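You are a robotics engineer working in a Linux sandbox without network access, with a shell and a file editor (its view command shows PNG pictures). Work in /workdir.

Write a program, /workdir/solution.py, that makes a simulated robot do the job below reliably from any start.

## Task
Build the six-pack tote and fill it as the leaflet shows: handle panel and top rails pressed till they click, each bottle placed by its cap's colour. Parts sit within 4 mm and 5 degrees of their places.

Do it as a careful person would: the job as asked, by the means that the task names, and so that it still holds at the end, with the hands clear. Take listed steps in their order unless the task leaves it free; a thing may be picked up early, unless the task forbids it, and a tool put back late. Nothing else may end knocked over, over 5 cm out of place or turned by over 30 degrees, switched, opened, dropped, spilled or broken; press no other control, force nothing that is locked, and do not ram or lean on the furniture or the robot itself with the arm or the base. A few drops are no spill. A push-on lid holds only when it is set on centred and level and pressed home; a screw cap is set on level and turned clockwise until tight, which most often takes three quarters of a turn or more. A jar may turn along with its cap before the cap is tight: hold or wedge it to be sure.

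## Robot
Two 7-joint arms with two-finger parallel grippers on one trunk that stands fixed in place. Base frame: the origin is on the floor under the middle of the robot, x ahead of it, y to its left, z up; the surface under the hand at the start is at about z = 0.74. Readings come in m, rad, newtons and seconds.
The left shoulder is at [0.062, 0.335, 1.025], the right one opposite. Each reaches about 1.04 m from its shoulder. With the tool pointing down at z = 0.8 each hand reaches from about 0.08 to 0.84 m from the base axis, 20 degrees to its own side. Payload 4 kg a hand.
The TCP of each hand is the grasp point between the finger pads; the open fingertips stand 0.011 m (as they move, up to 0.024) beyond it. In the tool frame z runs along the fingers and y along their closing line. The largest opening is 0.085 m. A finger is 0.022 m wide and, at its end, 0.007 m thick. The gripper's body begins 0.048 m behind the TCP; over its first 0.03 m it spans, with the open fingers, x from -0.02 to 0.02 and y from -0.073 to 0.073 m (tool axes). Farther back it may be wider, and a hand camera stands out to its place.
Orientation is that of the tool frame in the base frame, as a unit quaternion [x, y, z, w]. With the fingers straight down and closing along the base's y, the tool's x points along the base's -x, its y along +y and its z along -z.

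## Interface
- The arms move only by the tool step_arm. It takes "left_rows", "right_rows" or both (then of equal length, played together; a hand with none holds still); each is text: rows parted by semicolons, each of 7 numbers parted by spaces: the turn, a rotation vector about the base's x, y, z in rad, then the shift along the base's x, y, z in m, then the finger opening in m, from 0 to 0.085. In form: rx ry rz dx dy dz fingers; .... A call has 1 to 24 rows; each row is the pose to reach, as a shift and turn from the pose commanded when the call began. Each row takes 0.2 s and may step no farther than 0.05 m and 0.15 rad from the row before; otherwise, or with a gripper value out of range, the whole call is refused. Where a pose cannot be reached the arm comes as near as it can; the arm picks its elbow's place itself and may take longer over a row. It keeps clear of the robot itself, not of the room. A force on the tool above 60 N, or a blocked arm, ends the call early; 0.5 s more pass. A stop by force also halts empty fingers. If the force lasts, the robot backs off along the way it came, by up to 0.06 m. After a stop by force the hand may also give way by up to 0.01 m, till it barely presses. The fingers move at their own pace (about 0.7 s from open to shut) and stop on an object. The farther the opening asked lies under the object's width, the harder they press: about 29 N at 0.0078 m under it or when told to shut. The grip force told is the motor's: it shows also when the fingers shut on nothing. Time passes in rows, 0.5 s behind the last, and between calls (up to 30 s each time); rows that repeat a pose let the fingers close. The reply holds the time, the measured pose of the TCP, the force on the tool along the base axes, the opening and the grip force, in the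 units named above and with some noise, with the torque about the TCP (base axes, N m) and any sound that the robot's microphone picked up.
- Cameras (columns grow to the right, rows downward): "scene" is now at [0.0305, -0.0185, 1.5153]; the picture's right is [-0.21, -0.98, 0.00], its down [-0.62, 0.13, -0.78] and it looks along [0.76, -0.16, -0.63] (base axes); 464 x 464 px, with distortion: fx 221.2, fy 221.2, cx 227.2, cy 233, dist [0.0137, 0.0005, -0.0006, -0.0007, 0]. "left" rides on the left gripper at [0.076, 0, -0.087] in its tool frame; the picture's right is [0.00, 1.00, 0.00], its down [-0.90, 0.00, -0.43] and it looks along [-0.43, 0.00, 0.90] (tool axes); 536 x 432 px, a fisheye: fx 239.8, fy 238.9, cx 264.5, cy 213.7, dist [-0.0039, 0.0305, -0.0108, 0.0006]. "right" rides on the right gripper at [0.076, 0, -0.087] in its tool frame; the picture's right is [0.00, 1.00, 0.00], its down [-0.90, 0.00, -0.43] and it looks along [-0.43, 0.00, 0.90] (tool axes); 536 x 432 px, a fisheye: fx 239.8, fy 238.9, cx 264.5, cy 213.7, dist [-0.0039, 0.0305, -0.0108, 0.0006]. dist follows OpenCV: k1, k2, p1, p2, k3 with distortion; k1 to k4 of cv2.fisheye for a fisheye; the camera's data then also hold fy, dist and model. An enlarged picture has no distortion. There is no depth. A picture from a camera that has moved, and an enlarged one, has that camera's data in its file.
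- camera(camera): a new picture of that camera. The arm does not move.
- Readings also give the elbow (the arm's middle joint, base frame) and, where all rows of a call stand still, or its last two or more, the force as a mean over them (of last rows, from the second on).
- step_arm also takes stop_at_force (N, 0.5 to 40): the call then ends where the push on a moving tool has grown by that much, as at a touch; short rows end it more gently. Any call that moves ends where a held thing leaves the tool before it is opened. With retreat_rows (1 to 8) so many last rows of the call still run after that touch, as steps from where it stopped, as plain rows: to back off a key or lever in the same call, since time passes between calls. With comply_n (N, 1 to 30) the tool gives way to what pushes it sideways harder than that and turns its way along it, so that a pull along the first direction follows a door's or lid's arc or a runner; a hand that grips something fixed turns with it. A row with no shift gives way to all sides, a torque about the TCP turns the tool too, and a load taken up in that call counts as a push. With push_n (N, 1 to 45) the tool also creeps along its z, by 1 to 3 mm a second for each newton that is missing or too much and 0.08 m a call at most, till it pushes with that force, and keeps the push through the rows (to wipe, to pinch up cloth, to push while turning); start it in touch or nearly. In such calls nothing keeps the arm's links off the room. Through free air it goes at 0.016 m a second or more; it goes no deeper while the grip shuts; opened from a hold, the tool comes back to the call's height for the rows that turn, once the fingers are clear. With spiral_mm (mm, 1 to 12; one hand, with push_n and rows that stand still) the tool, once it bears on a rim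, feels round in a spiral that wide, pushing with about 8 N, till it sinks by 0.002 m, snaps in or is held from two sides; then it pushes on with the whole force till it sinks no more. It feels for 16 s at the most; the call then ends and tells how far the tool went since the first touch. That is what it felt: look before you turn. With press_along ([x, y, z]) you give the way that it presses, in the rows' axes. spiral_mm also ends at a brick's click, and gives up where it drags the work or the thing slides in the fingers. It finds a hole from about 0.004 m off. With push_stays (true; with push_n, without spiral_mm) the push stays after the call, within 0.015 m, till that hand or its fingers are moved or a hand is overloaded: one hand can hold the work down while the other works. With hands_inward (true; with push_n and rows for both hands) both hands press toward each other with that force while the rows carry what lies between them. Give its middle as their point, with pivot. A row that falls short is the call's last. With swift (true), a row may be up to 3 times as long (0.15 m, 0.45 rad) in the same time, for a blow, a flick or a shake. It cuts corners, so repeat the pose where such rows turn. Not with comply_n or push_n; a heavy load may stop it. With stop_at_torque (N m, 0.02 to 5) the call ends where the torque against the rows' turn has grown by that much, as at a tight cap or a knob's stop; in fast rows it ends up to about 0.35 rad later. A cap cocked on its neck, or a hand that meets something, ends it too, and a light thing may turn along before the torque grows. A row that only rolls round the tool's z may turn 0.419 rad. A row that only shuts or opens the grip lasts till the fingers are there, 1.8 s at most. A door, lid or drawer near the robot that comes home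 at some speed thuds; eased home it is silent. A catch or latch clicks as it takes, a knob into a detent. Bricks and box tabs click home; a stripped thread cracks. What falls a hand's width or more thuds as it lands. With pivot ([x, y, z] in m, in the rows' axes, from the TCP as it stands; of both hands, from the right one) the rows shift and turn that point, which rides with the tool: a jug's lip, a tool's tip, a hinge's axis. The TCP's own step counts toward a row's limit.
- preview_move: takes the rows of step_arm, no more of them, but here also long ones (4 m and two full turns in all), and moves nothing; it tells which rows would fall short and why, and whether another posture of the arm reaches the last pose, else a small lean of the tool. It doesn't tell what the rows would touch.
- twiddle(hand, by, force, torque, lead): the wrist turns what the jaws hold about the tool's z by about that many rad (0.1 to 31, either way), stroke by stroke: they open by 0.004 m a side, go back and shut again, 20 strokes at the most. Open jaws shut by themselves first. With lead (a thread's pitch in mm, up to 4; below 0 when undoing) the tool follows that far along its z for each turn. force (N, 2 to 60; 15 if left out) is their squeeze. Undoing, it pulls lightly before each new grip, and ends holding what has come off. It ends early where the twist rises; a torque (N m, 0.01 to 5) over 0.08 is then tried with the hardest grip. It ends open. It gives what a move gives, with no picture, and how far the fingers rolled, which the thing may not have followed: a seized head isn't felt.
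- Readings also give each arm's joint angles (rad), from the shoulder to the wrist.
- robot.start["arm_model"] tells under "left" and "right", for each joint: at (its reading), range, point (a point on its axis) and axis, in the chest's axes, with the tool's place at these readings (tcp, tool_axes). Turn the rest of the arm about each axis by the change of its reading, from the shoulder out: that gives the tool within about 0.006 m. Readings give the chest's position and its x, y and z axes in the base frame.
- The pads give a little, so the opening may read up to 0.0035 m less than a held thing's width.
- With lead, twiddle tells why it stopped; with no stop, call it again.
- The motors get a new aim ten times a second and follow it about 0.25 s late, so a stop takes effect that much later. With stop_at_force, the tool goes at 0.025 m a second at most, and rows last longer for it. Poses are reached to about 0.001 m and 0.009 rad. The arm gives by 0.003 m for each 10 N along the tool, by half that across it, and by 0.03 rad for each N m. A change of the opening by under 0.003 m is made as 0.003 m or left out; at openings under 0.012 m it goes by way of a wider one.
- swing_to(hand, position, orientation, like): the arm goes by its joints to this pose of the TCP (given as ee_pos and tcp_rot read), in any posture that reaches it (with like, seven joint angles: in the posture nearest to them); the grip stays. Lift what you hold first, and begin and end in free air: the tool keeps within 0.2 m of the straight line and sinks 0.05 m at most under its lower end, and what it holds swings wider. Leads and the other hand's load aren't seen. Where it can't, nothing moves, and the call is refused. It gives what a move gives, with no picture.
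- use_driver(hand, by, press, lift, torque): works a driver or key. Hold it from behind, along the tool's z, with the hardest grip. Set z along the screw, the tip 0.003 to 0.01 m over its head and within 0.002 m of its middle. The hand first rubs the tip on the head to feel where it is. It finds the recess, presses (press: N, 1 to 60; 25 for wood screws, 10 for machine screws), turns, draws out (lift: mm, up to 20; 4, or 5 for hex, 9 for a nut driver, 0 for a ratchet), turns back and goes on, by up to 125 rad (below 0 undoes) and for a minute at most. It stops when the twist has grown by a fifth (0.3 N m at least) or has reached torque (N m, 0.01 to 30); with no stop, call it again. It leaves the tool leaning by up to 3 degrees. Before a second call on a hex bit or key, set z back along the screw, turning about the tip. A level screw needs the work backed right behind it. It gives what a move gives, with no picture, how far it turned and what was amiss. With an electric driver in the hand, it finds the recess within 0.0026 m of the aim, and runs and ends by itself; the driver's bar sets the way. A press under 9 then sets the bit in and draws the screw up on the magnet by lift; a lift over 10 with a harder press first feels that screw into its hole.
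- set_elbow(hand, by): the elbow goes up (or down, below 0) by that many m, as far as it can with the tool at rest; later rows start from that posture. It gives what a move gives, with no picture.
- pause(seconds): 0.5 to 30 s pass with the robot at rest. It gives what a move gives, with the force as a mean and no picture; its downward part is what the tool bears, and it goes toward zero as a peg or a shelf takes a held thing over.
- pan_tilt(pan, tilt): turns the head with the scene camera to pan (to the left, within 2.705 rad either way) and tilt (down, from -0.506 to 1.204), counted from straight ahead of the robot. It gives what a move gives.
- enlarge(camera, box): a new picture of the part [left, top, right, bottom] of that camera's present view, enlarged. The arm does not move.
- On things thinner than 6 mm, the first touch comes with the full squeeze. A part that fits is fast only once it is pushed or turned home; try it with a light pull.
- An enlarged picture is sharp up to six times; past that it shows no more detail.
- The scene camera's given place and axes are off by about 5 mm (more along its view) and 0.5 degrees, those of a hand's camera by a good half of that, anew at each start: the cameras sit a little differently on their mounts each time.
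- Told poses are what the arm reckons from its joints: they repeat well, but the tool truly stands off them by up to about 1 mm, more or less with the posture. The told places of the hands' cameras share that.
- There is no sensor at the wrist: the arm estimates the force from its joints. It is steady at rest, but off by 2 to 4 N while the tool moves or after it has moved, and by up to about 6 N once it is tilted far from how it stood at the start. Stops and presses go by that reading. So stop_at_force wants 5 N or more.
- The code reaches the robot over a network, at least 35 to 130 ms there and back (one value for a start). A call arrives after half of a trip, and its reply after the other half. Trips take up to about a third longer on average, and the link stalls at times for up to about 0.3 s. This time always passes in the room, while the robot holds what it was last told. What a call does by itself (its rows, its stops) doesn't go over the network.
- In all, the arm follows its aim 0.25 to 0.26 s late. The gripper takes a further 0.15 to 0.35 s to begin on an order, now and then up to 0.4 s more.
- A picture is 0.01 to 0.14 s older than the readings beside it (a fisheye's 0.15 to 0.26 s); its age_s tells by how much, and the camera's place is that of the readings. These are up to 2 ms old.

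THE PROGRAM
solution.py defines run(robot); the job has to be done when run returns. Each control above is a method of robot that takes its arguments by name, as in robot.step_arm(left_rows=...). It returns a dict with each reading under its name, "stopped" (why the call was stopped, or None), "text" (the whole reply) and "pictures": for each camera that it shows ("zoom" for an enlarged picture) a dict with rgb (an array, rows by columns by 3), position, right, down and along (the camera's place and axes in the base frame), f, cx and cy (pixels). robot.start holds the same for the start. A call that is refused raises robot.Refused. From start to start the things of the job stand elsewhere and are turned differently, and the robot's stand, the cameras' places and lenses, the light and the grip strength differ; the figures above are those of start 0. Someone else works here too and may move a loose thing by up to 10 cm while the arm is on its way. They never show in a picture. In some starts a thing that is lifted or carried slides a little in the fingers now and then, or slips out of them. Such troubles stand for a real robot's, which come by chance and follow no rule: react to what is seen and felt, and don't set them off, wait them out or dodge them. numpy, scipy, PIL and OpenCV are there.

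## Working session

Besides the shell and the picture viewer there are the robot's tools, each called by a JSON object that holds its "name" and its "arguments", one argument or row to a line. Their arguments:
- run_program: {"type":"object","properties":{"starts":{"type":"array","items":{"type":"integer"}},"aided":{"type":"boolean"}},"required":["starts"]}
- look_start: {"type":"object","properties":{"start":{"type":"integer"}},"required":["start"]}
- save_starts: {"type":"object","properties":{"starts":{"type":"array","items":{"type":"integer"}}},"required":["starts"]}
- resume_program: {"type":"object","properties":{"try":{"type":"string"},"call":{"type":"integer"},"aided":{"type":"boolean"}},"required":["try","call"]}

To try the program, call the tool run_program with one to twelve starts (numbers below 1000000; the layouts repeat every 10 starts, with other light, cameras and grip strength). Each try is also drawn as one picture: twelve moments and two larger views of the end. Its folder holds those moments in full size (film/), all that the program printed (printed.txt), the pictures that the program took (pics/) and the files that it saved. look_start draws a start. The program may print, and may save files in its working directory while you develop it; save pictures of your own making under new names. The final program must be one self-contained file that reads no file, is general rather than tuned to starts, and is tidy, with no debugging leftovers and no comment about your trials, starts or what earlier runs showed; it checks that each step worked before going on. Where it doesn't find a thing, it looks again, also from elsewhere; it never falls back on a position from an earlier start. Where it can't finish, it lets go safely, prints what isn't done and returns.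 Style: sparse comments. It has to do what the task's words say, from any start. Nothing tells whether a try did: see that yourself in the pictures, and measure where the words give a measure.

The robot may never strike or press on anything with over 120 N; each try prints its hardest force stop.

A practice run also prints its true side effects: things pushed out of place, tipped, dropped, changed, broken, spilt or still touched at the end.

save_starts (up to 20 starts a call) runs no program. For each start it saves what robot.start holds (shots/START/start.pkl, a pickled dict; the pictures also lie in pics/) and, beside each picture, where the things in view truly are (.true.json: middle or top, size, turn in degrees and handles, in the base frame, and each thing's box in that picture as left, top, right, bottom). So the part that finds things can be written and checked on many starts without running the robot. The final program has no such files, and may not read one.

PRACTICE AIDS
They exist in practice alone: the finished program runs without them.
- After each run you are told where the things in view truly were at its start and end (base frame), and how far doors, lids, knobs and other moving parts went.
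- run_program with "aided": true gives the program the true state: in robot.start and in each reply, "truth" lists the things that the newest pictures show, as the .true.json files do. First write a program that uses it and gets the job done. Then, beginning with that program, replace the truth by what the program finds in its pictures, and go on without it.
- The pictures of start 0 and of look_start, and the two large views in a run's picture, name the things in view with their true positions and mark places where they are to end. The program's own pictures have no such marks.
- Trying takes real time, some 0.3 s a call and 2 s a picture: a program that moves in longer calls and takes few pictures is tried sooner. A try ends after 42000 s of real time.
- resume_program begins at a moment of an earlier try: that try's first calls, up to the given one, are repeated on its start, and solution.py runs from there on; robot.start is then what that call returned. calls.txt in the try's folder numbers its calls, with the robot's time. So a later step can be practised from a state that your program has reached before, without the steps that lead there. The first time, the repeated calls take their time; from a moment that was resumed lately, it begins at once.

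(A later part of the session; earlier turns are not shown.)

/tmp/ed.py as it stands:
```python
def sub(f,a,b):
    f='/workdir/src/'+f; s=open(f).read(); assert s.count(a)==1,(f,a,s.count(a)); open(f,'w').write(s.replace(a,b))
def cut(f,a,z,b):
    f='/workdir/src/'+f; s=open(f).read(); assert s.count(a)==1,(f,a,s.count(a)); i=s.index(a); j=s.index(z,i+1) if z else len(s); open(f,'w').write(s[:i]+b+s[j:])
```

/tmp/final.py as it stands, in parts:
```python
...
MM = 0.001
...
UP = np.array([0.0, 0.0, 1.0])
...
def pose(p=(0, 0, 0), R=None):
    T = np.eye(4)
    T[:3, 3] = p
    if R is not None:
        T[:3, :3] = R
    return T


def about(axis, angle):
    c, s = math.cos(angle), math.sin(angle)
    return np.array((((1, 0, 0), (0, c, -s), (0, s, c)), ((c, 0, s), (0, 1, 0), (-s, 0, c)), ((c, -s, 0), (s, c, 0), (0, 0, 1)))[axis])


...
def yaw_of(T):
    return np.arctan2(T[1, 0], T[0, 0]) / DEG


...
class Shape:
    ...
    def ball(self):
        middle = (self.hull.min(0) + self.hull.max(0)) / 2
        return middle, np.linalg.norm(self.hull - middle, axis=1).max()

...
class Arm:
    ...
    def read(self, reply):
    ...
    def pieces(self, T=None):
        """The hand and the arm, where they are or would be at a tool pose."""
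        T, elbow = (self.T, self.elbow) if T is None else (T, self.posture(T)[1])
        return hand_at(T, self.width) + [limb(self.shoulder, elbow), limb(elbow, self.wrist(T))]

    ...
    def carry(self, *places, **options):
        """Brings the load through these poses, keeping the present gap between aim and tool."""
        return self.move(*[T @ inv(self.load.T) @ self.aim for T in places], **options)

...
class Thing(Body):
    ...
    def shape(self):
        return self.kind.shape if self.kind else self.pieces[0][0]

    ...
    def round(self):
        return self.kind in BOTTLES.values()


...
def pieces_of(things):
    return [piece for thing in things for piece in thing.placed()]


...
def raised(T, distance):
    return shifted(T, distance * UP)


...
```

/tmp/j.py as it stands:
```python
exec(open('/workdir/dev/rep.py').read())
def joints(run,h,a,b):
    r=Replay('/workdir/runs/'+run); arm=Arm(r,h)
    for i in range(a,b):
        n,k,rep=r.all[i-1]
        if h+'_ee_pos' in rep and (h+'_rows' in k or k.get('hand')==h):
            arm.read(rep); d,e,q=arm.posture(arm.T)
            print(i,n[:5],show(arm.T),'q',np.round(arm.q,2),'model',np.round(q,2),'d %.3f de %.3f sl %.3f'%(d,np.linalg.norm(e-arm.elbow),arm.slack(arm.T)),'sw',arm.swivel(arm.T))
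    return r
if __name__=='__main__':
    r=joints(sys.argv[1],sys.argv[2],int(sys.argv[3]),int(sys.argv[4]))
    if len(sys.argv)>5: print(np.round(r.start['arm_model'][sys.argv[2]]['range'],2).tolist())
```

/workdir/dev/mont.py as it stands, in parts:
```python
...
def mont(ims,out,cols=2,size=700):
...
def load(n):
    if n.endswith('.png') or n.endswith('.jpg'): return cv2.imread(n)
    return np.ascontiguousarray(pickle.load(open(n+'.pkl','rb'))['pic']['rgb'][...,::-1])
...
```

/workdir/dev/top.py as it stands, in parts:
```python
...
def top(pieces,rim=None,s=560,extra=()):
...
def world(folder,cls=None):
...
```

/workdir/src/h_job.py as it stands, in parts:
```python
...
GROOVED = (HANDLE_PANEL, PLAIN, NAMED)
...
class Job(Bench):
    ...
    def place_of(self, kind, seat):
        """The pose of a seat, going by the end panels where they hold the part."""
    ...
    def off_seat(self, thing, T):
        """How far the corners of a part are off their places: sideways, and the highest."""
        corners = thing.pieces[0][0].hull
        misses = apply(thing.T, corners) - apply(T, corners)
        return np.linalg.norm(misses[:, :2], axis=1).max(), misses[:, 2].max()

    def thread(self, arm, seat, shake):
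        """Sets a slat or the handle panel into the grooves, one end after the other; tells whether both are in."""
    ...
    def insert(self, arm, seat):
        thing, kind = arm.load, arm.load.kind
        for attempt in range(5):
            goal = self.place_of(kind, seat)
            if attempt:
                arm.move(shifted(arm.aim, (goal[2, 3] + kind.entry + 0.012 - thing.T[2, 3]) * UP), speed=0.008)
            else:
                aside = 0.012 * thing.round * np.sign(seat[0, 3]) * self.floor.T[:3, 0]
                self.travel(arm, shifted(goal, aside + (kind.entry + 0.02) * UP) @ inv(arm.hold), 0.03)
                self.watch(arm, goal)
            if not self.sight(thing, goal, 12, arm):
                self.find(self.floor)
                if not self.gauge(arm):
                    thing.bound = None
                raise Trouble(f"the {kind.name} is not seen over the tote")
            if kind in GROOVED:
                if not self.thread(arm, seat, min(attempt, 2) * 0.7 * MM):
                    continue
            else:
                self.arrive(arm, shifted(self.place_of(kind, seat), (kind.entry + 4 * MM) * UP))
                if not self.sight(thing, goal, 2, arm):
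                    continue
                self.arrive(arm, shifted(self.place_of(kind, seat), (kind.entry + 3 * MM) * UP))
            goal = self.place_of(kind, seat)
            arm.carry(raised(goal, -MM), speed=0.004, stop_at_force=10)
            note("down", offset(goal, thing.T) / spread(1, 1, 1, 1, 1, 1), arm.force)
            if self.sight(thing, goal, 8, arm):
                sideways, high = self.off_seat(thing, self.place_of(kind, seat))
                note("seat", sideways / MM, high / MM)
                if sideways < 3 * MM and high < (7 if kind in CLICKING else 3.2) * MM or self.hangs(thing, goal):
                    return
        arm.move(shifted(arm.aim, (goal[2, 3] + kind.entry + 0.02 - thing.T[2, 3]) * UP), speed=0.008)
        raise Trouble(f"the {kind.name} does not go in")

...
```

```bash
cd /workdir; awk '$1>=1035 && $1<=1081' runs/025_start38/notes.txt | grep -v "TEXT stops" | cut -c1-170; echo ...; awk '$1>1175 && $1<=1200' runs/025_start38/notes.txt | grep -v "TEXT stops" | cut -c1-170; echo; awk '$1>=185 && $1<=235' runs/025_start30/notes.txt | grep -v "TEXT stops" | cut -c1-170; python3 /tmp/j.py 025_start83 right 594 614
```

```text
1038 1629 approach blue-capped bottle 0.83 0.83 [ 1.77 -1.07  0.12  0.01 -0.02 -0.  ]
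1041 1634 took 31.20 35.40 [-0.62  0.42  0.72  0.09  0.1  -0.05]
1048 1648 watch [531.1 -192.3 935.1|180.00 -65.00 -20.00]
1054 1658 sight 0.82 899 0.86 149 [-1.32  0.31  0.02  0.04 -0.    0.07] [ 0.04 -2.49 -0.01  0.78 -0.3  -0.  ]
1061 1666 sight 0.83 896 0.84 85 [-0.49  0.02 -0.03  0.03  0.02  0.07] [ 0.02 -0.07  0.07 -0.04  0.22 -0.  ]
1067 1680 down [-1.52  0.36 -0.04 -0.12  0.34 -0.06] [-0.7 -1.4 -4.2]
1070 1680 sight 0.82 972 0.79 53 [ 0.47  0.04 -0.    0.03  0.01 -0.13] [ 0.51  0.25  0.73 -0.12 -1.48  0.  ]
1070 1680 seat 3.81 1.40
1074 1685 sight 0.81 931 0.85 145 [0.07 0.19 0.   0.01 0.   0.03] [-0.69 -0.47 -0.28  0.29  0.95  0.  ]
1081 1692 sight 0.83 816 0.85 110 [-0.28 -0.15  0.02  0.01  0.01  0.07] [-0.15  0.23 -0.07 -0.26  0.39 -0.  ]
...
1181 1827 down [-0.16 -0.44  0.07 -0.3   0.09 -0.12] [-2.8 -3.4 -1.4]
1184 1827 sight 0.82 1004 0.76 54 [ 0.62 -0.16 -0.02  0.   -0.01 -0.11] [ 0.11  0.53  0.94 -0.   -0.95 -0.  ]
1184 1827 seat 2.69 1.52
1189 1831 sight 0.81 1114 0.87 161 [-0.04  0.04  0.06 -0.   -0.01  0.02] [ 0.31  0.3  -0.75  0.22 -0.11  0.  ]
1189 1831 CHECK blue-capped bottle [ 3.06  0.18  0.23 -0.09 -0.95 -0.02]
1189 1831 STATE 16
1196 1846 PLAN red-capped bottle right 0.14 [847.6 -600.6 936.8|-179.98 -35.01 -15.11] [575.9 -168.4 952.8|-179.82 -35.04 -13.94]

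 187  305 approach end panel 0.92 0.97 [-0.34 -1.42  0.11  0.08 -0.06 -0.04]
 190  310 took 12.10 33.70 [-0.08 -0.34  0.03  0.11 -0.08 -0.38]
 199  323 watch [646.7 -333.9 873.7|180.00 -20.00 80.00]
 203  329 sight 0.93 482 0.86 301 [ 0.29  0.8   0.01 -0.   -0.   -0.16] [ 0.3  -0.65 -0.51  0.17  0.03  0.23]
 210  336 sight 0.99 565 0.94 470 [-0.05 -0.89  0.04  0.   -0.01  0.11] [-0.05 -0.57  0.54  1.24  0.06 -0.02]
 212  340 STOP in row 6 (left hand): the force on the tool changed by as much as w
 212  340 down [ 0.38  0.08 11.83  0.19 -0.49  0.11] [-0.8  1.8 -2. ]
 215  340 sight 0.94 559 0.86 301 [-0.1   0.41  0.01 -0.01 -0.01 -0.05] [ 0.18 -0.11 -0.58  0.16 -0.08  0.01]
 215  340 seat 1.05 12.18
 219  342 sight 0.93 487 0.84 306 [ 0.25 -0.32  0.04 -0.01 -0.   -0.01] [0.19 0.03 0.1  0.04 0.07 0.04]
 224  345 sight 0.96 579 0.93 461 [-0.24 -0.27  0.02 -0.   -0.    0.05] [-0.18 -0.13  0.45  0.09  0.32 -0.05]
 229  354 STOP in row 5 (left hand): the force on the tool changed by as much as w
 229  354 down [ 0.35 -0.86 11.17 -0.12  0.02 -0.23] [-1.6  0.3 -1.3]
 232  354 sight 0.94 556 0.86 296 [ 0.03  0.37  0.02 -0.01 -0.01 -0.04] [-0.27 -0.01 -0.5  -0.03 -0.11 -0.07]
 232  354 seat 1.79 10.93
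595 step_ [469.8 -770.7 1119.7] rpy [-179.8   -18.16  -42.04] q [-0.59  0.49  0.48  1.07 -0.3   1.33  0.27] model [-0.85  0.47 -0.    1.06 -0.04  1.3   0.12] d 0.637 de 0.041 sl 0.088 sw 0
596 step_ [688.4 -624.5 1034.5] rpy [179.96 -33.7  -12.95] q [-0.39  0.57  0.21  1.3  -0.41  0.76  0.53] model [-0.52  0.56 -0.    1.3  -0.24  0.73  0.42] d 0.589 de 0.019 sl 0.064 sw 0
597 step_ [747.3 -477.8 949.3] rpy [179.94 -49.86  16.77] q [-0.76  0.76 -0.53  1.57 -0.77  0.3   1.45] model [-0.45  0.68  0.    1.59 -1.33  0.56  1.82] d 0.521 de 0.100 sl 0.039 sw 0
598 set_e [746.5 -478.1 948.0] rpy [-179.82  -49.88   16.54] q [-0.58  0.7  -0.22  1.57 -1.17  0.44  1.73] model [-0.45  0.68  0.    1.59 -1.33  0.56  1.82] d 0.520 de 0.046 sl 0.039 sw 0
599 step_ [746.3 -478.1 828.5] rpy [-179.82  -49.88   16.54] q [-0.9   1.09 -0.81  1.62 -1.34 -0.02  2.31] model [-0.45  0.9  -0.    1.65 -1.77  0.55  2.34] d 0.505 de 0.184 sl 0.038 sw 0
600 set_e [746.1 -478.1 828.1] rpy [-179.82  -49.88   16.54] q [-0.9   1.09 -0.81  1.62 -1.34 -0.02  2.31] model [-0.45  0.9  -0.    1.65 -1.77  0.56  2.34] d 0.505 de 0.184 sl 0.038 sw 0
601 step_ [746.8 -478.0 947.3] rpy [-179.86  -49.72   16.66] q [-0.62  0.72 -0.29  1.57 -1.1   0.41  1.68] model [-0.45  0.68 -0.    1.59 -1.33  0.56  1.82] d 0.521 de 0.057 sl 0.039 sw 0
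602 step_ [688.0 -623.3 1034.2] rpy [-179.53  -34.13  -12.88] q [-0.27  0.58  0.43  1.31 -0.61  0.8   0.67] model [-0.52  0.56 -0.    1.31 -0.26  0.72  0.45] d 0.586 de 0.048 sl 0.063 sw 0
603 step_ [470.6 -769.9 1119.1] rpy [-179.91  -17.84  -42.13] q [-0.47  0.52  0.71  1.06 -0.44  1.37  0.35] model [-0.85  0.47  0.    1.05 -0.04  1.31  0.12] d 0.638 de 0.068 sl 0.087 sw 0
604 set_e [470.4 -770.0 1119.5] rpy [179.98 -17.88 -42.11] q [-0.57  0.49  0.51  1.06 -0.32  1.34  0.28] model [-0.85  0.47  0.    1.05 -0.03  1.31  0.12] d 0.638 de 0.045 sl 0.087 sw 0
605 step_ [470.5 -769.9 1119.4] rpy [179.98 -17.88 -42.11] q [-0.57  0.49  0.51  1.06 -0.32  1.34  0.28] model [-0.85  0.47 -0.    1.05 -0.03  1.31  0.11] d 0.638 de 0.045 sl 0.087 sw 0
607 step_ [470.5 -769.9 1119.4] rpy [179.98 -17.88 -42.11] q [-0.57  0.49  0.51  1.06 -0.32  1.34  0.28] model [-0.85  0.47 -0.    1.05 -0.03  1.31  0.11] d 0.638 de 0.045 sl 0.087 sw 0
608 step_ [684.3 -625.8 1033.7] rpy [-179.81  -34.04  -12.79] q [-0.39  0.56  0.22  1.31 -0.45  0.75  0.57] model [-0.53  0.55 -0.    1.32 -0.26  0.71  0.45] d 0.584 de 0.021 sl 0.062 sw 0
609 step_ [738.3 -481.5 948.7] rpy [179.7  -49.79  16.49] q [-0.77  0.74 -0.52  1.6  -0.83  0.29  1.51] model [-0.46  0.67 -0.    1.62 -1.35  0.55  1.85] d 0.513 de 0.099 sl 0.038 sw 0
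610 set_e [738.5 -480.9 947.9] rpy [-179.88  -49.77   16.68] q [-0.54  0.69 -0.14  1.6  -1.25  0.49  1.79] model [-0.46  0.67  0.    1.61 -1.34  0.57  1.84] d 0.515 de 0.031 sl 0.040 sw 0
611 step_ [739.3 -480.2 828.4] rpy [-179.9   -49.88   16.7 ] q [-0.66  0.93 -0.35  1.65 -1.71  0.33  2.44] model [-0.46  0.89  0.    1.67 -1.78  0.56  2.36] d 0.500 de 0.080 sl 0.040 sw 0
612 set_e [739.0 -479.9 828.0] rpy [-179.74  -49.89   16.62] q [-0.59  0.91 -0.22  1.66 -1.73  0.42  2.41] model [-0.46  0.89 -0.    1.67 -1.78  0.57  2.36] d 0.500 de 0.053 sl 0.040 sw 0
```

```bash
cd /workdir; python3 - <<'E'
import glob,re,collections
import numpy as np
d=collections.defaultdict(list)
for f in sorted(glob.glob('runs/025_start*/notes.txt')):
    kind=None;n=0
    for l in open(f):
        p=l.split()
        if len(p)<3: continue
        if p[2]=='PLAN': kind=p[3]+' '+p[4]; n=0
        if p[2]=='seat': n+=1; d[kind].append((float(p[3]),float(p[4]),n,f[14:16]))
for k,v in d.items():
    a=np.array([x[:3] for x in v]); print(k,len(v),'side',np.percentile(a[:,0],[50,90,100]).round(1),'high',np.percentile(a[:,1],[50,90,100]).round(1),'repeats',[(x[3],x[0],x[1]) for x in v if x[2]==2])
E
grep -h "final" runs/025_start{38,85,30}/notes.txt | cut -c1-120
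```

```text
end panel 37 side [0.8 3.7 8.7] high [ 0.9 11.2 13.7] repeats [('30', 1.79, 10.93), ('38', 0.69, -0.15), ('79', 1.45, 9.94), ('82', 0.24, 0.19), ('85', 0.58, 0.22), ('86', 0.89, 0.53)]
divider right 11 side [0.8 2.6 2.7] high [ 0.7 10.8 11. ] repeats [('88', 2.05, 9.88)]
divider left 18 side [0.6 1.1 1.5] high [0.2 1.2 9.1] repeats [('79', 0.3, -0.24)]
handle panel 12 side [0.9 1.4 1.4] high [1.5 1.7 2. ] repeats []
plain slat 50 side [1.  1.7 2.6] high [-0.4  2.9 25.3] repeats [('79', 2.62, 25.26)]
name slat 24 side [1.  1.4 1.6] high [-0.2  0.2  3.9] repeats []
top rail 24 side [0.8 1.2 1.2] high [1.6 2.1 3.5] repeats []
red-capped bottle 28 side [2.  3.4 4.3] high [0.6 0.8 1.5] repeats [('85', 2.7, 0.79), ('88', 4.29, 0.76)]
yellow-capped bottle 24 side [1.2 2.4 2.9] high [0.3 0.7 0.8] repeats []
blue-capped bottle 30 side [1.7 3.8 4.4] high [0.9 1.4 1.5] repeats [('38', 4.38, 1.46)]
1354 2113 final yellow-capped bottle 0.78 328 [-1.18  2.19  0.15  0.28  0.59  0.  ]
1354 2113 final red-capped bottle 0.84 254 [ 0.78  0.75  0.11  0.01 -0.08  0.  ]
1354 2113 final blue-capped bottle 0.83 338 [-1.36 -0.36  0.    0.01  0.08 -0.  ]
1354 2113 final yellow-capped bottle 0.90 259 [ 0.13 -0.51 -0.05 -0.29 -0.13 -0.  ]
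1354 2113 final red-capped bottle 0.88 328 [-1.19  0.41  0.16  0.18  0.46  0.  ]
1354 2113 final blue-capped bottle 0.89 253 [ 0.23  0.64  0.34  0.12 -0.22 -0.  ]
1354 2113 final top rail 0.85 219 [ 0.06  0.07  0.31  0.35 -0.01 -0.01]
1354 2113 final top rail 0.83 318 [ 0.07  0.04  0.14  0.8  -0.05  0.05]
1465 2248 final yellow-capped bottle 0.83 352 [ 0.13 -1.62  0.09 -0.14 -0.16 -0.  ]
1465 2248 final red-capped bottle 0.88 250 [ 0.46 -0.64 -0.06 -0.16  0.16  0.  ]
1465 2248 final blue-capped bottle 0.87 250 [ 0.24 -0.55  0.15 -0.19 -0.08 -0.  ]
1465 2248 final yellow-capped bottle 0.88 267 [-0.87 -1.21 -0.02 -0.14  0.25  0.  ]
1465 2248 final red-capped bottle 0.83 336 [-0.08 -1.3   0.21 -0.13  0.11  0.  ]
1465 2248 final blue-capped bottle 0.82 339 [-1.31  1.06  0.26 -0.2  -0.17 -0.  ]
1465 2248 final top rail 0.88 272 [ 0.23 -0.25  0.28  0.01 -0.46 -0.41]
1465 2248 final top rail 0.79 229 [-0.3   0.19  0.45  0.16  0.36 -0.46]
1295 2009 final yellow-capped bottle 0.89 266 [-0.22 -0.15  0.17 -0.08 -0.06  0.  ]
1295 2009 final red-capped bottle 0.89 248 [ 0.07 -0.87 -0.07  0.02 -0.12  0.  ]
1295 2009 final blue-capped bottle 0.83 339 [-0.51  1.65 -0.11  0.08  0.11  0.  ]
1295 2009 final yellow-capped bottle 0.83 353 [ 0.99 -0.16  0.2  -0.06 -0.05  0.  ]
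1295 2009 final red-capped bottle 0.89 329 [-0.8   0.38  0.12  0.16 -0.05  0.  ]
1295 2009 final blue-capped bottle 0.86 251 [ 1.11  0.33 -0.08  0.03 -0.04  0.  ]
1295 2009 final top rail 0.76 254 [-0.56  0.45  0.6   0.21  0.2   0.33]
1295 2009 final top rail 0.85 234 [ 0.81  0.02  0.01 -0.07  0.13  0.13]
```

```bash
cd /workdir; python3 - <<'E'
exec(open('/tmp/ed.py').read())
sub('h_job.py',"""        \"\"\"How far the corners of a part are off their places: sideways, and the highest.\"\"\"
        corners = thing.pieces[0][0].hull
""","""        \"\"\"How far the corners of a part, or a bottle's middle, are off their places: sideways, and the highest.\"\"\"
        corners = thing.shape.ball[0][None] if thing.round else thing.shape.hull
""")
sub('h_job.py',"""            arm.carry(raised(goal, -MM), speed=0.004, stop_at_force=10)
""","""            feel = [goal @ pose(shake * about(2, 0.9 * i)[:, 0] + (kind.entry + (0.5 - 0.15 * i) * MM) * UP) for i in range(18)]
            arm.carry(*feel if shake and kind not in GROOVED else (), raised(goal, -MM), speed=0.004, stop_at_force=10)
""")
sub('h_job.py',"""            goal = self.place_of(kind, seat)
            if attempt:
""","""            goal, shake = self.place_of(kind, seat), min(attempt, 2) * 0.7 * MM
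            if attempt:
""")
sub('h_job.py',"self.thread(arm, seat, min(attempt, 2) * 0.7 * MM)","self.thread(arm, seat, shake)")
E
ls shots | head -30; python3 - <<'E'
import glob,json
f=sorted(glob.glob('/workdir/shots/*/'))[:1]; print(f)
import os
print(os.listdir(f[0])); print(os.listdir(f[0]+'pics'))
j=json.load(open(glob.glob(f[0]+'pics/*scene*true.json')[0])); print(str(j)[:600])
E
cat dev/top.py dev/rep.py | head -80
```

```text
0
1
2
3
4
5
6
7
8
9
['/workdir/shots/0/']
['start.pkl', 'pics']
['000_scene.png', '000_left.json', '000_left.png', '000_scene.json', '000_scene.true.json', '000_right.true.json', '000_right.png', '000_left.true.json', '000_right.json']
{'time_s': 0.0, 'things': [{'name': 'tote floor', 'centre': [0.705, -0.185, 0.748], 'size': [0.248, 0.168, 0.016], 'yaw': -93.0, 'tilt': 0, 'foot_top_z': [0.74, 0.756], 'box': [204, 250, 263, 286]}, {'name': 'end panel', 'centre': [0.626, 0.095, 0.806], 'size': [0.012, 0.164, 0.118], 'yaw': -79.0, 'tilt': 0, 'foot_top_z': [0.746, 0.865], 'box': [160, 260, 176, 307]}, {'name': 'cross divider', 'centre': [0.641, 0.02, 0.787], 'size': [0.135, 0.006, 0.082], 'yaw': 11.0, 'tilt': 0, 'foot_top_z': [0.746, 0.828], 'box': [181, 262, 193, 297]}, {'name': 'end panel', 'centre': [0.618, 0.132, 0.806], 's
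exec(open('/workdir/dev/rep.py').read())
COL={'wood':(120,180,220),'green':(60,140,40),'rack':(40,70,110),'paper':(230,230,230),'red':(40,40,220),'yellow':(0,220,240),'blue':(220,90,30),'glass':(20,40,60),'None':(150,150,150)}
def top(pieces,rim=None,s=560,extra=()):
    im=np.full((int(.85*s),int(1.5*s),3),255,np.uint8)
    P=lambda p:np.round(np.c_[(0.62-np.asarray(p)[:,1])*s,(1.2-np.asarray(p)[:,0])*s]).astype(np.int32)
    if rim is not None: cv2.fillConvexPoly(im,P(rim),(200,190,170))
    for x in np.arange(.4,1.21,.1): cv2.line(im,(0,int((1.2-x)*s)),(im.shape[1],int((1.2-x)*s)),(220,220,220)); cv2.putText(im,'%.1f'%x,(0,int((1.2-x)*s)),0,.4,0)
    for y in np.arange(-.8,.61,.1): cv2.line(im,(int((.62-y)*s),0),(int((.62-y)*s),im.shape[0]),(220,220,220)); cv2.putText(im,'%.1f'%y,(int((.62-y)*s),im.shape[0]-3),0,.35,0)
    L=[(apply(T,c),sh.colour) for sh,T in pieces for c in sh.corners]
    for c,col in sorted(L,key=lambda l:l[0][:,2].max()):
        h=cv2.convexHull(P(c)); cv2.fillConvexPoly(im,h,COL.get(str(col),(150,150,150))); cv2.polylines(im,[h],True,(0,0,0),1)
    return im
class Stub:
    def __init__(self,start): self.start=start
def world(folder,cls=None):
    w=pickle.load(open(folder+'/world.pkl','rb')); st=pickle.load(open(folder+'/log.pkl','rb'))['start']
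    b=(cls or Bench)(Stub(st)); b.rim,b.height=w['rim'],w['height']
    b.table=Shape().solid([(*c/MM,z) for c in b.rim for z in (-40,0)])
    kinds={k.name:k for k in [END_PANEL,CROSS_DIVIDER,HANDLE_PANEL,PLAIN,NAMED,TOP_RAIL,*BOTTLES.values()]}
    shapes={'floor':FLOOR,'leaflet':LEAFLET,'panel rack':PANEL_RACK,'slat rack':SLAT_RACK}
    b.things=[part(kinds[n],T) if n in kinds else Thing(n,shapes[n],T) for n,T,_ in w['things']]
    for t,(_,_,i) in zip(b.things,w['things']): t.base=None if i is None else b.things[i]
    b.floor,b.leaflet=b.things[:2]
    g=grid(np.array([.8,0]),.96,.012); g=np.c_[g,np.full(len(g),b.height)]; b.top=g[b.on_table(g,.01)]
    for a in b.arms.values(): a.T=a.aim=a.rest; a.elbow=a.posture(a.T)[1]
    return b
def views_at(folder,job,calls):
    r=Replay(folder); out=[]
    for c in calls:
        n,kw,rep=r.all[c-1]
        if not rep['pictures']: continue
        for i in range(c-1,-1,-1):
            if 'left_ee_pos' in r.all[i][2]:
                for a in job.arms.values(): l,a.load=a.load,None; a.read(r.all[i][2]); a.load=l
                break
        cam=kw['camera']
        bl=[p for name,a in job.arms.items() for p in a.pieces() if name!=cam or p[0] is not CAMERA]
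        out.append(View(r.pic(c-1),cam,job.eyes.mount[cam],job.eyes.white[cam],bl))
    return out
def crop(v,pts,m=14,size=600,marks=()):
    p=v.project(pts); c=p.mean(0); h=np.ptp(p,axis=0).max()/2+m; s=size/2/h
    M=np.array([[s,0,size/2-s*c[0]],[0,s,size/2-s*c[1]]])
    im=cv2.warpAffine(np.clip(v.picture['rgb'][...,::-1]*1.3/v.white.mean(),0,255).astype(np.uint8),M,(size,size),flags=cv2.INTER_CUBIC)
    for q in marks:
        u=v.project(q)@M[:,:2].T+M[:,2]
        for x in u: cv2.circle(im,tuple(np.round(x).astype(int)),2,(0,255,0),-1)
    return im
# replay harness: exec(open('dev/rep.py').read()); robot=Replay('runs/..'); then call job code
exec(open('/workdir/dev/off.py').read())
exec(open('/workdir/dev/head.py').read())
import os
class Done(BaseException): pass
class Replay:
    class Refused(Exception): pass
    def __init__(self,folder,upto=1e9):
        d=pickle.load(open(folder+'/log.pkl','rb')); self.start,self.all=d['start'],d['log']; self.log=[]; self.t=0; self.upto=upto
        self.files=[f for f in sorted(glob.glob(folder+'/pics/*.png'),key=lambda f:int(os.path.basename(f).split('_')[0])) if not os.path.basename(f).startswith('000')]
        k=max(len(self.files)-sum(len(r['pictures']) for _,_,r in self.all),0); self.file_of={}
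        for i,(n,kw,r) in enumerate(self.all):
            for c in r['pictures']:
                self.file_of[i,c]=self.files[k] if k<len(self.files) else None; k+=1
        _rec[0]=self
    def pic(self,i):
        c,p=list(self.all[i][2]['pictures'].items())[0]; return dict(p,rgb=cv2.imread(self.file_of[i,c])[...,::-1].copy())
    def __getattr__(self,name):
        def call(**kw):
            i=len(self.log)
            if i>=min(len(self.all),self.upto): raise Done()
            n,k,r=self.all[i]
            if n!=name: print('DIVERGED at',i,n,name); raise Done()
            self.log.append(n); self.t=r.get('t',self.t); r=dict(r); r['pictures']={c:self.pic(i) for c in r['pictures']}
            return r
        return call
FITS=[]
_fit=fit
def fit(views,bodies,others=(),*a,**k):
    pre=[b.T.copy() for b in bodies]; vpre=[v.T.copy() for v in views]; r=_fit(views,bodies,others,*a,**k)
    FITS.append(dict(call=len(_rec[0].log),views=views,bodies=[Body(b.pieces,b.T,b.doubt) for b in bodies],pre=pre,vpre=vpre,others=list(others),a=a,k=k,support=[(round(float(b.support),2),b.seen) for b in bodies])); del FITS[:-14]
    return r
def drawfit(f,s=2):
```

```bash
cd /workdir; python3 - <<'E'
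import glob,json
for s in range(10):
    seen={}
    for f in glob.glob('/workdir/shots/%d/pics/*true.json'%s):
        for t in json.load(open(f))['things']: seen[t['name'],tuple(t['centre'])]=t
    print(s,[(k[0][:9],k[1][:2],t['yaw']) for k,t in seen.items() if not any(w in k[0] for w in ('slat','panel','divider'))])
E
ls runs/*/world.pkl 2>/dev/null | head -20; ls runs/025_start30
```

```text
0 [('tote floo', (0.705, -0.185), -93.0), ('yellow-ca', (0.605, 0.323), -169.0), ('red-cappe', (0.695, 0.334), -82.0), ('blue-capp', (0.883, 0.148), 87.0), ('yellow-ca', (0.715, -0.685), -84.0), ('red-cappe', (0.829, -0.679), 117.0)]
1 [('tote floo', (0.719, -0.164), -85.0), ('yellow-ca', (0.569, 0.32), -101.0), ('red-cappe', (0.689, 0.312), -66.0), ('blue-capp', (0.895, 0.358), 170.0), ('yellow-ca', (0.664, -0.604), 84.0), ('red-cappe', (0.862, -0.667), 110.0)]
2 [('tote floo', (0.709, -0.131), -96.0), ('yellow-ca', (0.6, 0.298), -28.0), ('red-cappe', (0.761, 0.382), -63.0), ('blue-capp', (0.921, 0.286), -67.0), ('yellow-ca', (0.74, -0.607), 91.0), ('red-cappe', (0.942, -0.589), 135.0)]
3 [('tote floo', (0.72, -0.15), -90.0), ('yellow-ca', (0.615, 0.392), -91.0), ('red-cappe', (0.695, 0.297), -102.0), ('blue-capp', (0.864, 0.395), 6.0), ('yellow-ca', (0.663, -0.592), 15.0), ('red-cappe', (0.862, -0.641), -166.0)]
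4 [('tote floo', (0.74, -0.194), -94.0), ('yellow-ca', (0.595, 0.276), -117.0), ('red-cappe', (0.689, 0.307), -100.0), ('blue-capp', (0.804, 0.237), 63.0), ('yellow-ca', (0.621, -0.591), -89.0), ('red-cappe', (0.904, -0.666), 40.0)]
5 [('tote floo', (0.712, -0.169), -91.0), ('yellow-ca', (0.568, 0.308), 148.0), ('red-cappe', (0.751, 0.313), 154.0), ('blue-capp', (0.901, 0.304), -15.0), ('yellow-ca', (0.708, -0.638), -70.0), ('red-cappe', (0.891, -0.6), -133.0)]
6 [('tote floo', (0.733, -0.151), -90.0), ('yellow-ca', (0.602, 0.361), -152.0), ('red-cappe', (0.713, 0.269), 153.0), ('blue-capp', (0.949, 0.232), -177.0), ('yellow-ca', (0.685, -0.607), -58.0), ('red-cappe', (0.89, -0.555), 22.0)]
7 [('tote floo', (0.747, -0.148), -95.0), ('yellow-ca', (0.614, 0.316), 98.0), ('red-cappe', (0.7, 0.289), -102.0), ('blue-capp', (0.909, 0.249), -120.0), ('yellow-ca', (0.708, -0.612), -80.0), ('red-cappe', (0.938, -0.55), -44.0)]
8 [('tote floo', (0.732, -0.17), -89.0), ('yellow-ca', (0.568, 0.401), -113.0), ('red-cappe', (0.628, 0.301), -9.0), ('blue-capp', (0.844, 0.285), 76.0), ('yellow-ca', (0.707, -0.618), -85.0), ('red-cappe', (0.851, -0.599), -65.0)]
9 [('tote floo', (0.696, -0.142), 89.0), ('yellow-ca', (0.591, 0.328), -100.0), ('red-cappe', (0.717, 0.331), -103.0), ('blue-capp', (0.909, 0.335), -165.0), ('yellow-ca', (0.697, -0.641), 49.0), ('red-cappe', (0.9, -0.706), 59.0)]
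runs/010_start24/world.pkl
runs/010_start27/world.pkl
runs/011_start0/world.pkl
runs/011_start1/world.pkl
runs/011_start2/world.pkl
runs/011_start3/world.pkl
runs/011_start4/world.pkl
runs/011_start5/world.pkl
runs/011_start6/world.pkl
runs/011_start7/world.pkl
runs/011_start8/world.pkl
runs/011_start9/world.pkl
calls.txt
film
film.png
log.pkl
notes.txt
pics
printed.txt
solution.py
state_0.pkl
state_1.pkl
state_10.pkl
state_11.pkl
state_12.pkl
state_13.pkl
state_14.pkl
state_15.pkl
state_16.pkl
state_17.pkl
state_18.pkl
state_19.pkl
state_2.pkl
state_3.pkl
state_4.pkl
state_5.pkl
state_6.pkl
state_7.pkl
state_8.pkl
state_9.pkl
state_e1.pkl
state_l3.pkl
state_l5.pkl
state_t3.pkl
state_t5.pkl
```

```bash
cd /workdir; cat > /tmp/lay.py <<'E'
exec(open('/workdir/dev/top.py').read())
ims=[]
for s in range(10):
    b=world('/workdir/runs/011_start%d'%s)
    print(s,' '.join('%s(%.0f,%.0f,%.0f)'%(t.name[:3],*(t.T[:2,3]/MM),yaw_of(t.T)) for t in b.things if not t.base), 'rim',(b.rim.min(0)/MM).round(),(b.rim.max(0)/MM).round())
    ims.append(top(pieces_of(b.things),b.rim,s=330))
mont(ims,'/tmp/m.png',3,280) if 0 else cv2.imwrite('/tmp/m.png',np.vstack([np.hstack(ims[i:i+2]) for i in range(0,10,2)]))
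E
python3 /tmp/lay.py
```

```text
0 flo(704,-185,-3) lea(1016,-149,0) pan(626,95,11) sla(757,-462,-175) yel(718,-690,0) red(832,-684,0) blu(889,148,0) yel(608,326,0) red(700,337,0) blu(595,-686,0) top(549,-171,63) top(904,-109,-28) rim [ 496. -817.] [1219.  421.]
1 flo(719,-164,5) lea(968,-76,-11) pan(690,113,11) sla(651,-433,-160) yel(573,324,1) red(863,-671,1) blu(903,362,1) yel(664,-605,1) red(694,315,1) blu(576,-606,1) top(570,-95,-89) top(862,-161,77) rim [ 499. -778.] [1230.  476.]
2 flo(710,-131,-5) lea(981,-68,6) pan(661,135,-1) sla(703,-430,-153) yel(603,300,0) red(946,-591,0) blu(579,-608,0) yel(746,-611,0) red(764,383,0) blu(922,286,0) top(537,-170,-85) top(874,-55,63) rim [ 502. -755.] [1200.  458.]
3 flo(720,-150,-0) lea(978,-76,-9) pan(656,132,-12) sla(762,-413,-163) yel(618,395,-0) red(699,299,-0) blu(650,-685,-0) yel(664,-593,-0) red(864,-643,-0) blu(869,398,-0) top(570,-140,75) top(869,-98,-68) rim [ 490. -753.] [1200.  461.]
4 flo(740,-194,-4) lea(1002,-62,1) pan(619,64,-2) sla(694,-441,-179) yel(622,-592,0) red(896,-661,0) blu(807,238,0) yel(598,278,0) red(692,309,0) blu(644,-722,0) top(573,-209,67) top(912,-210,63) rim [ 487. -758.] [1203.  471.]
5 flo(712,-169,-1) lea(997,-119,-3) pan(714,121,3) sla(691,-449,-165) yel(572,310,-0) red(757,315,-0) blu(579,-641,-0) yel(711,-641,-0) red(893,-602,-0) blu(905,305,-0) top(563,-73,75) top(891,-227,59) rim [ 495. -758.] [1219.  480.]
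6 flo(733,-151,-0) lea(975,-30,-1) pan(720,88,-3) sla(724,-396,-180) yel(604,362,0) red(715,269,0) blu(953,233,0) yel(687,-610,0) red(892,-558,0) blu(586,-577,0) top(568,-326,-81) top(916,-56,-96) rim [ 489. -759.] [1201.  467.]
7 flo(748,-149,-5) lea(1012,-168,1) pan(674,110,15) sla(764,-430,-21) yel(617,317,0) red(944,-554,0) blu(583,-664,0) yel(711,-615,0) red(703,290,0) blu(913,250,0) top(604,-206,-83) top(939,-115,-75) rim [ 500. -764.] [1224.  474.]
8 flo(732,-170,1) lea(946,-114,4) pan(675,102,-12) sla(648,-436,175) yel(570,401,0) red(854,-601,0) blu(846,285,0) yel(710,-621,0) red(630,301,0) blu(580,-694,0) top(584,-194,74) top(884,-225,83) rim [ 497. -760.] [1200.  468.]
9 flo(697,-143,-0) lea(983,-39,0) pan(675,141,-3) sla(685,-414,-176) yel(591,328,-0) red(908,-710,-0) blu(909,335,-0) yel(703,-646,-0) red(717,332,-0) blu(593,-635,-0) top(551,-158,-73) top(886,-170,62) rim [ 492. -762.] [1207.  466.]
```

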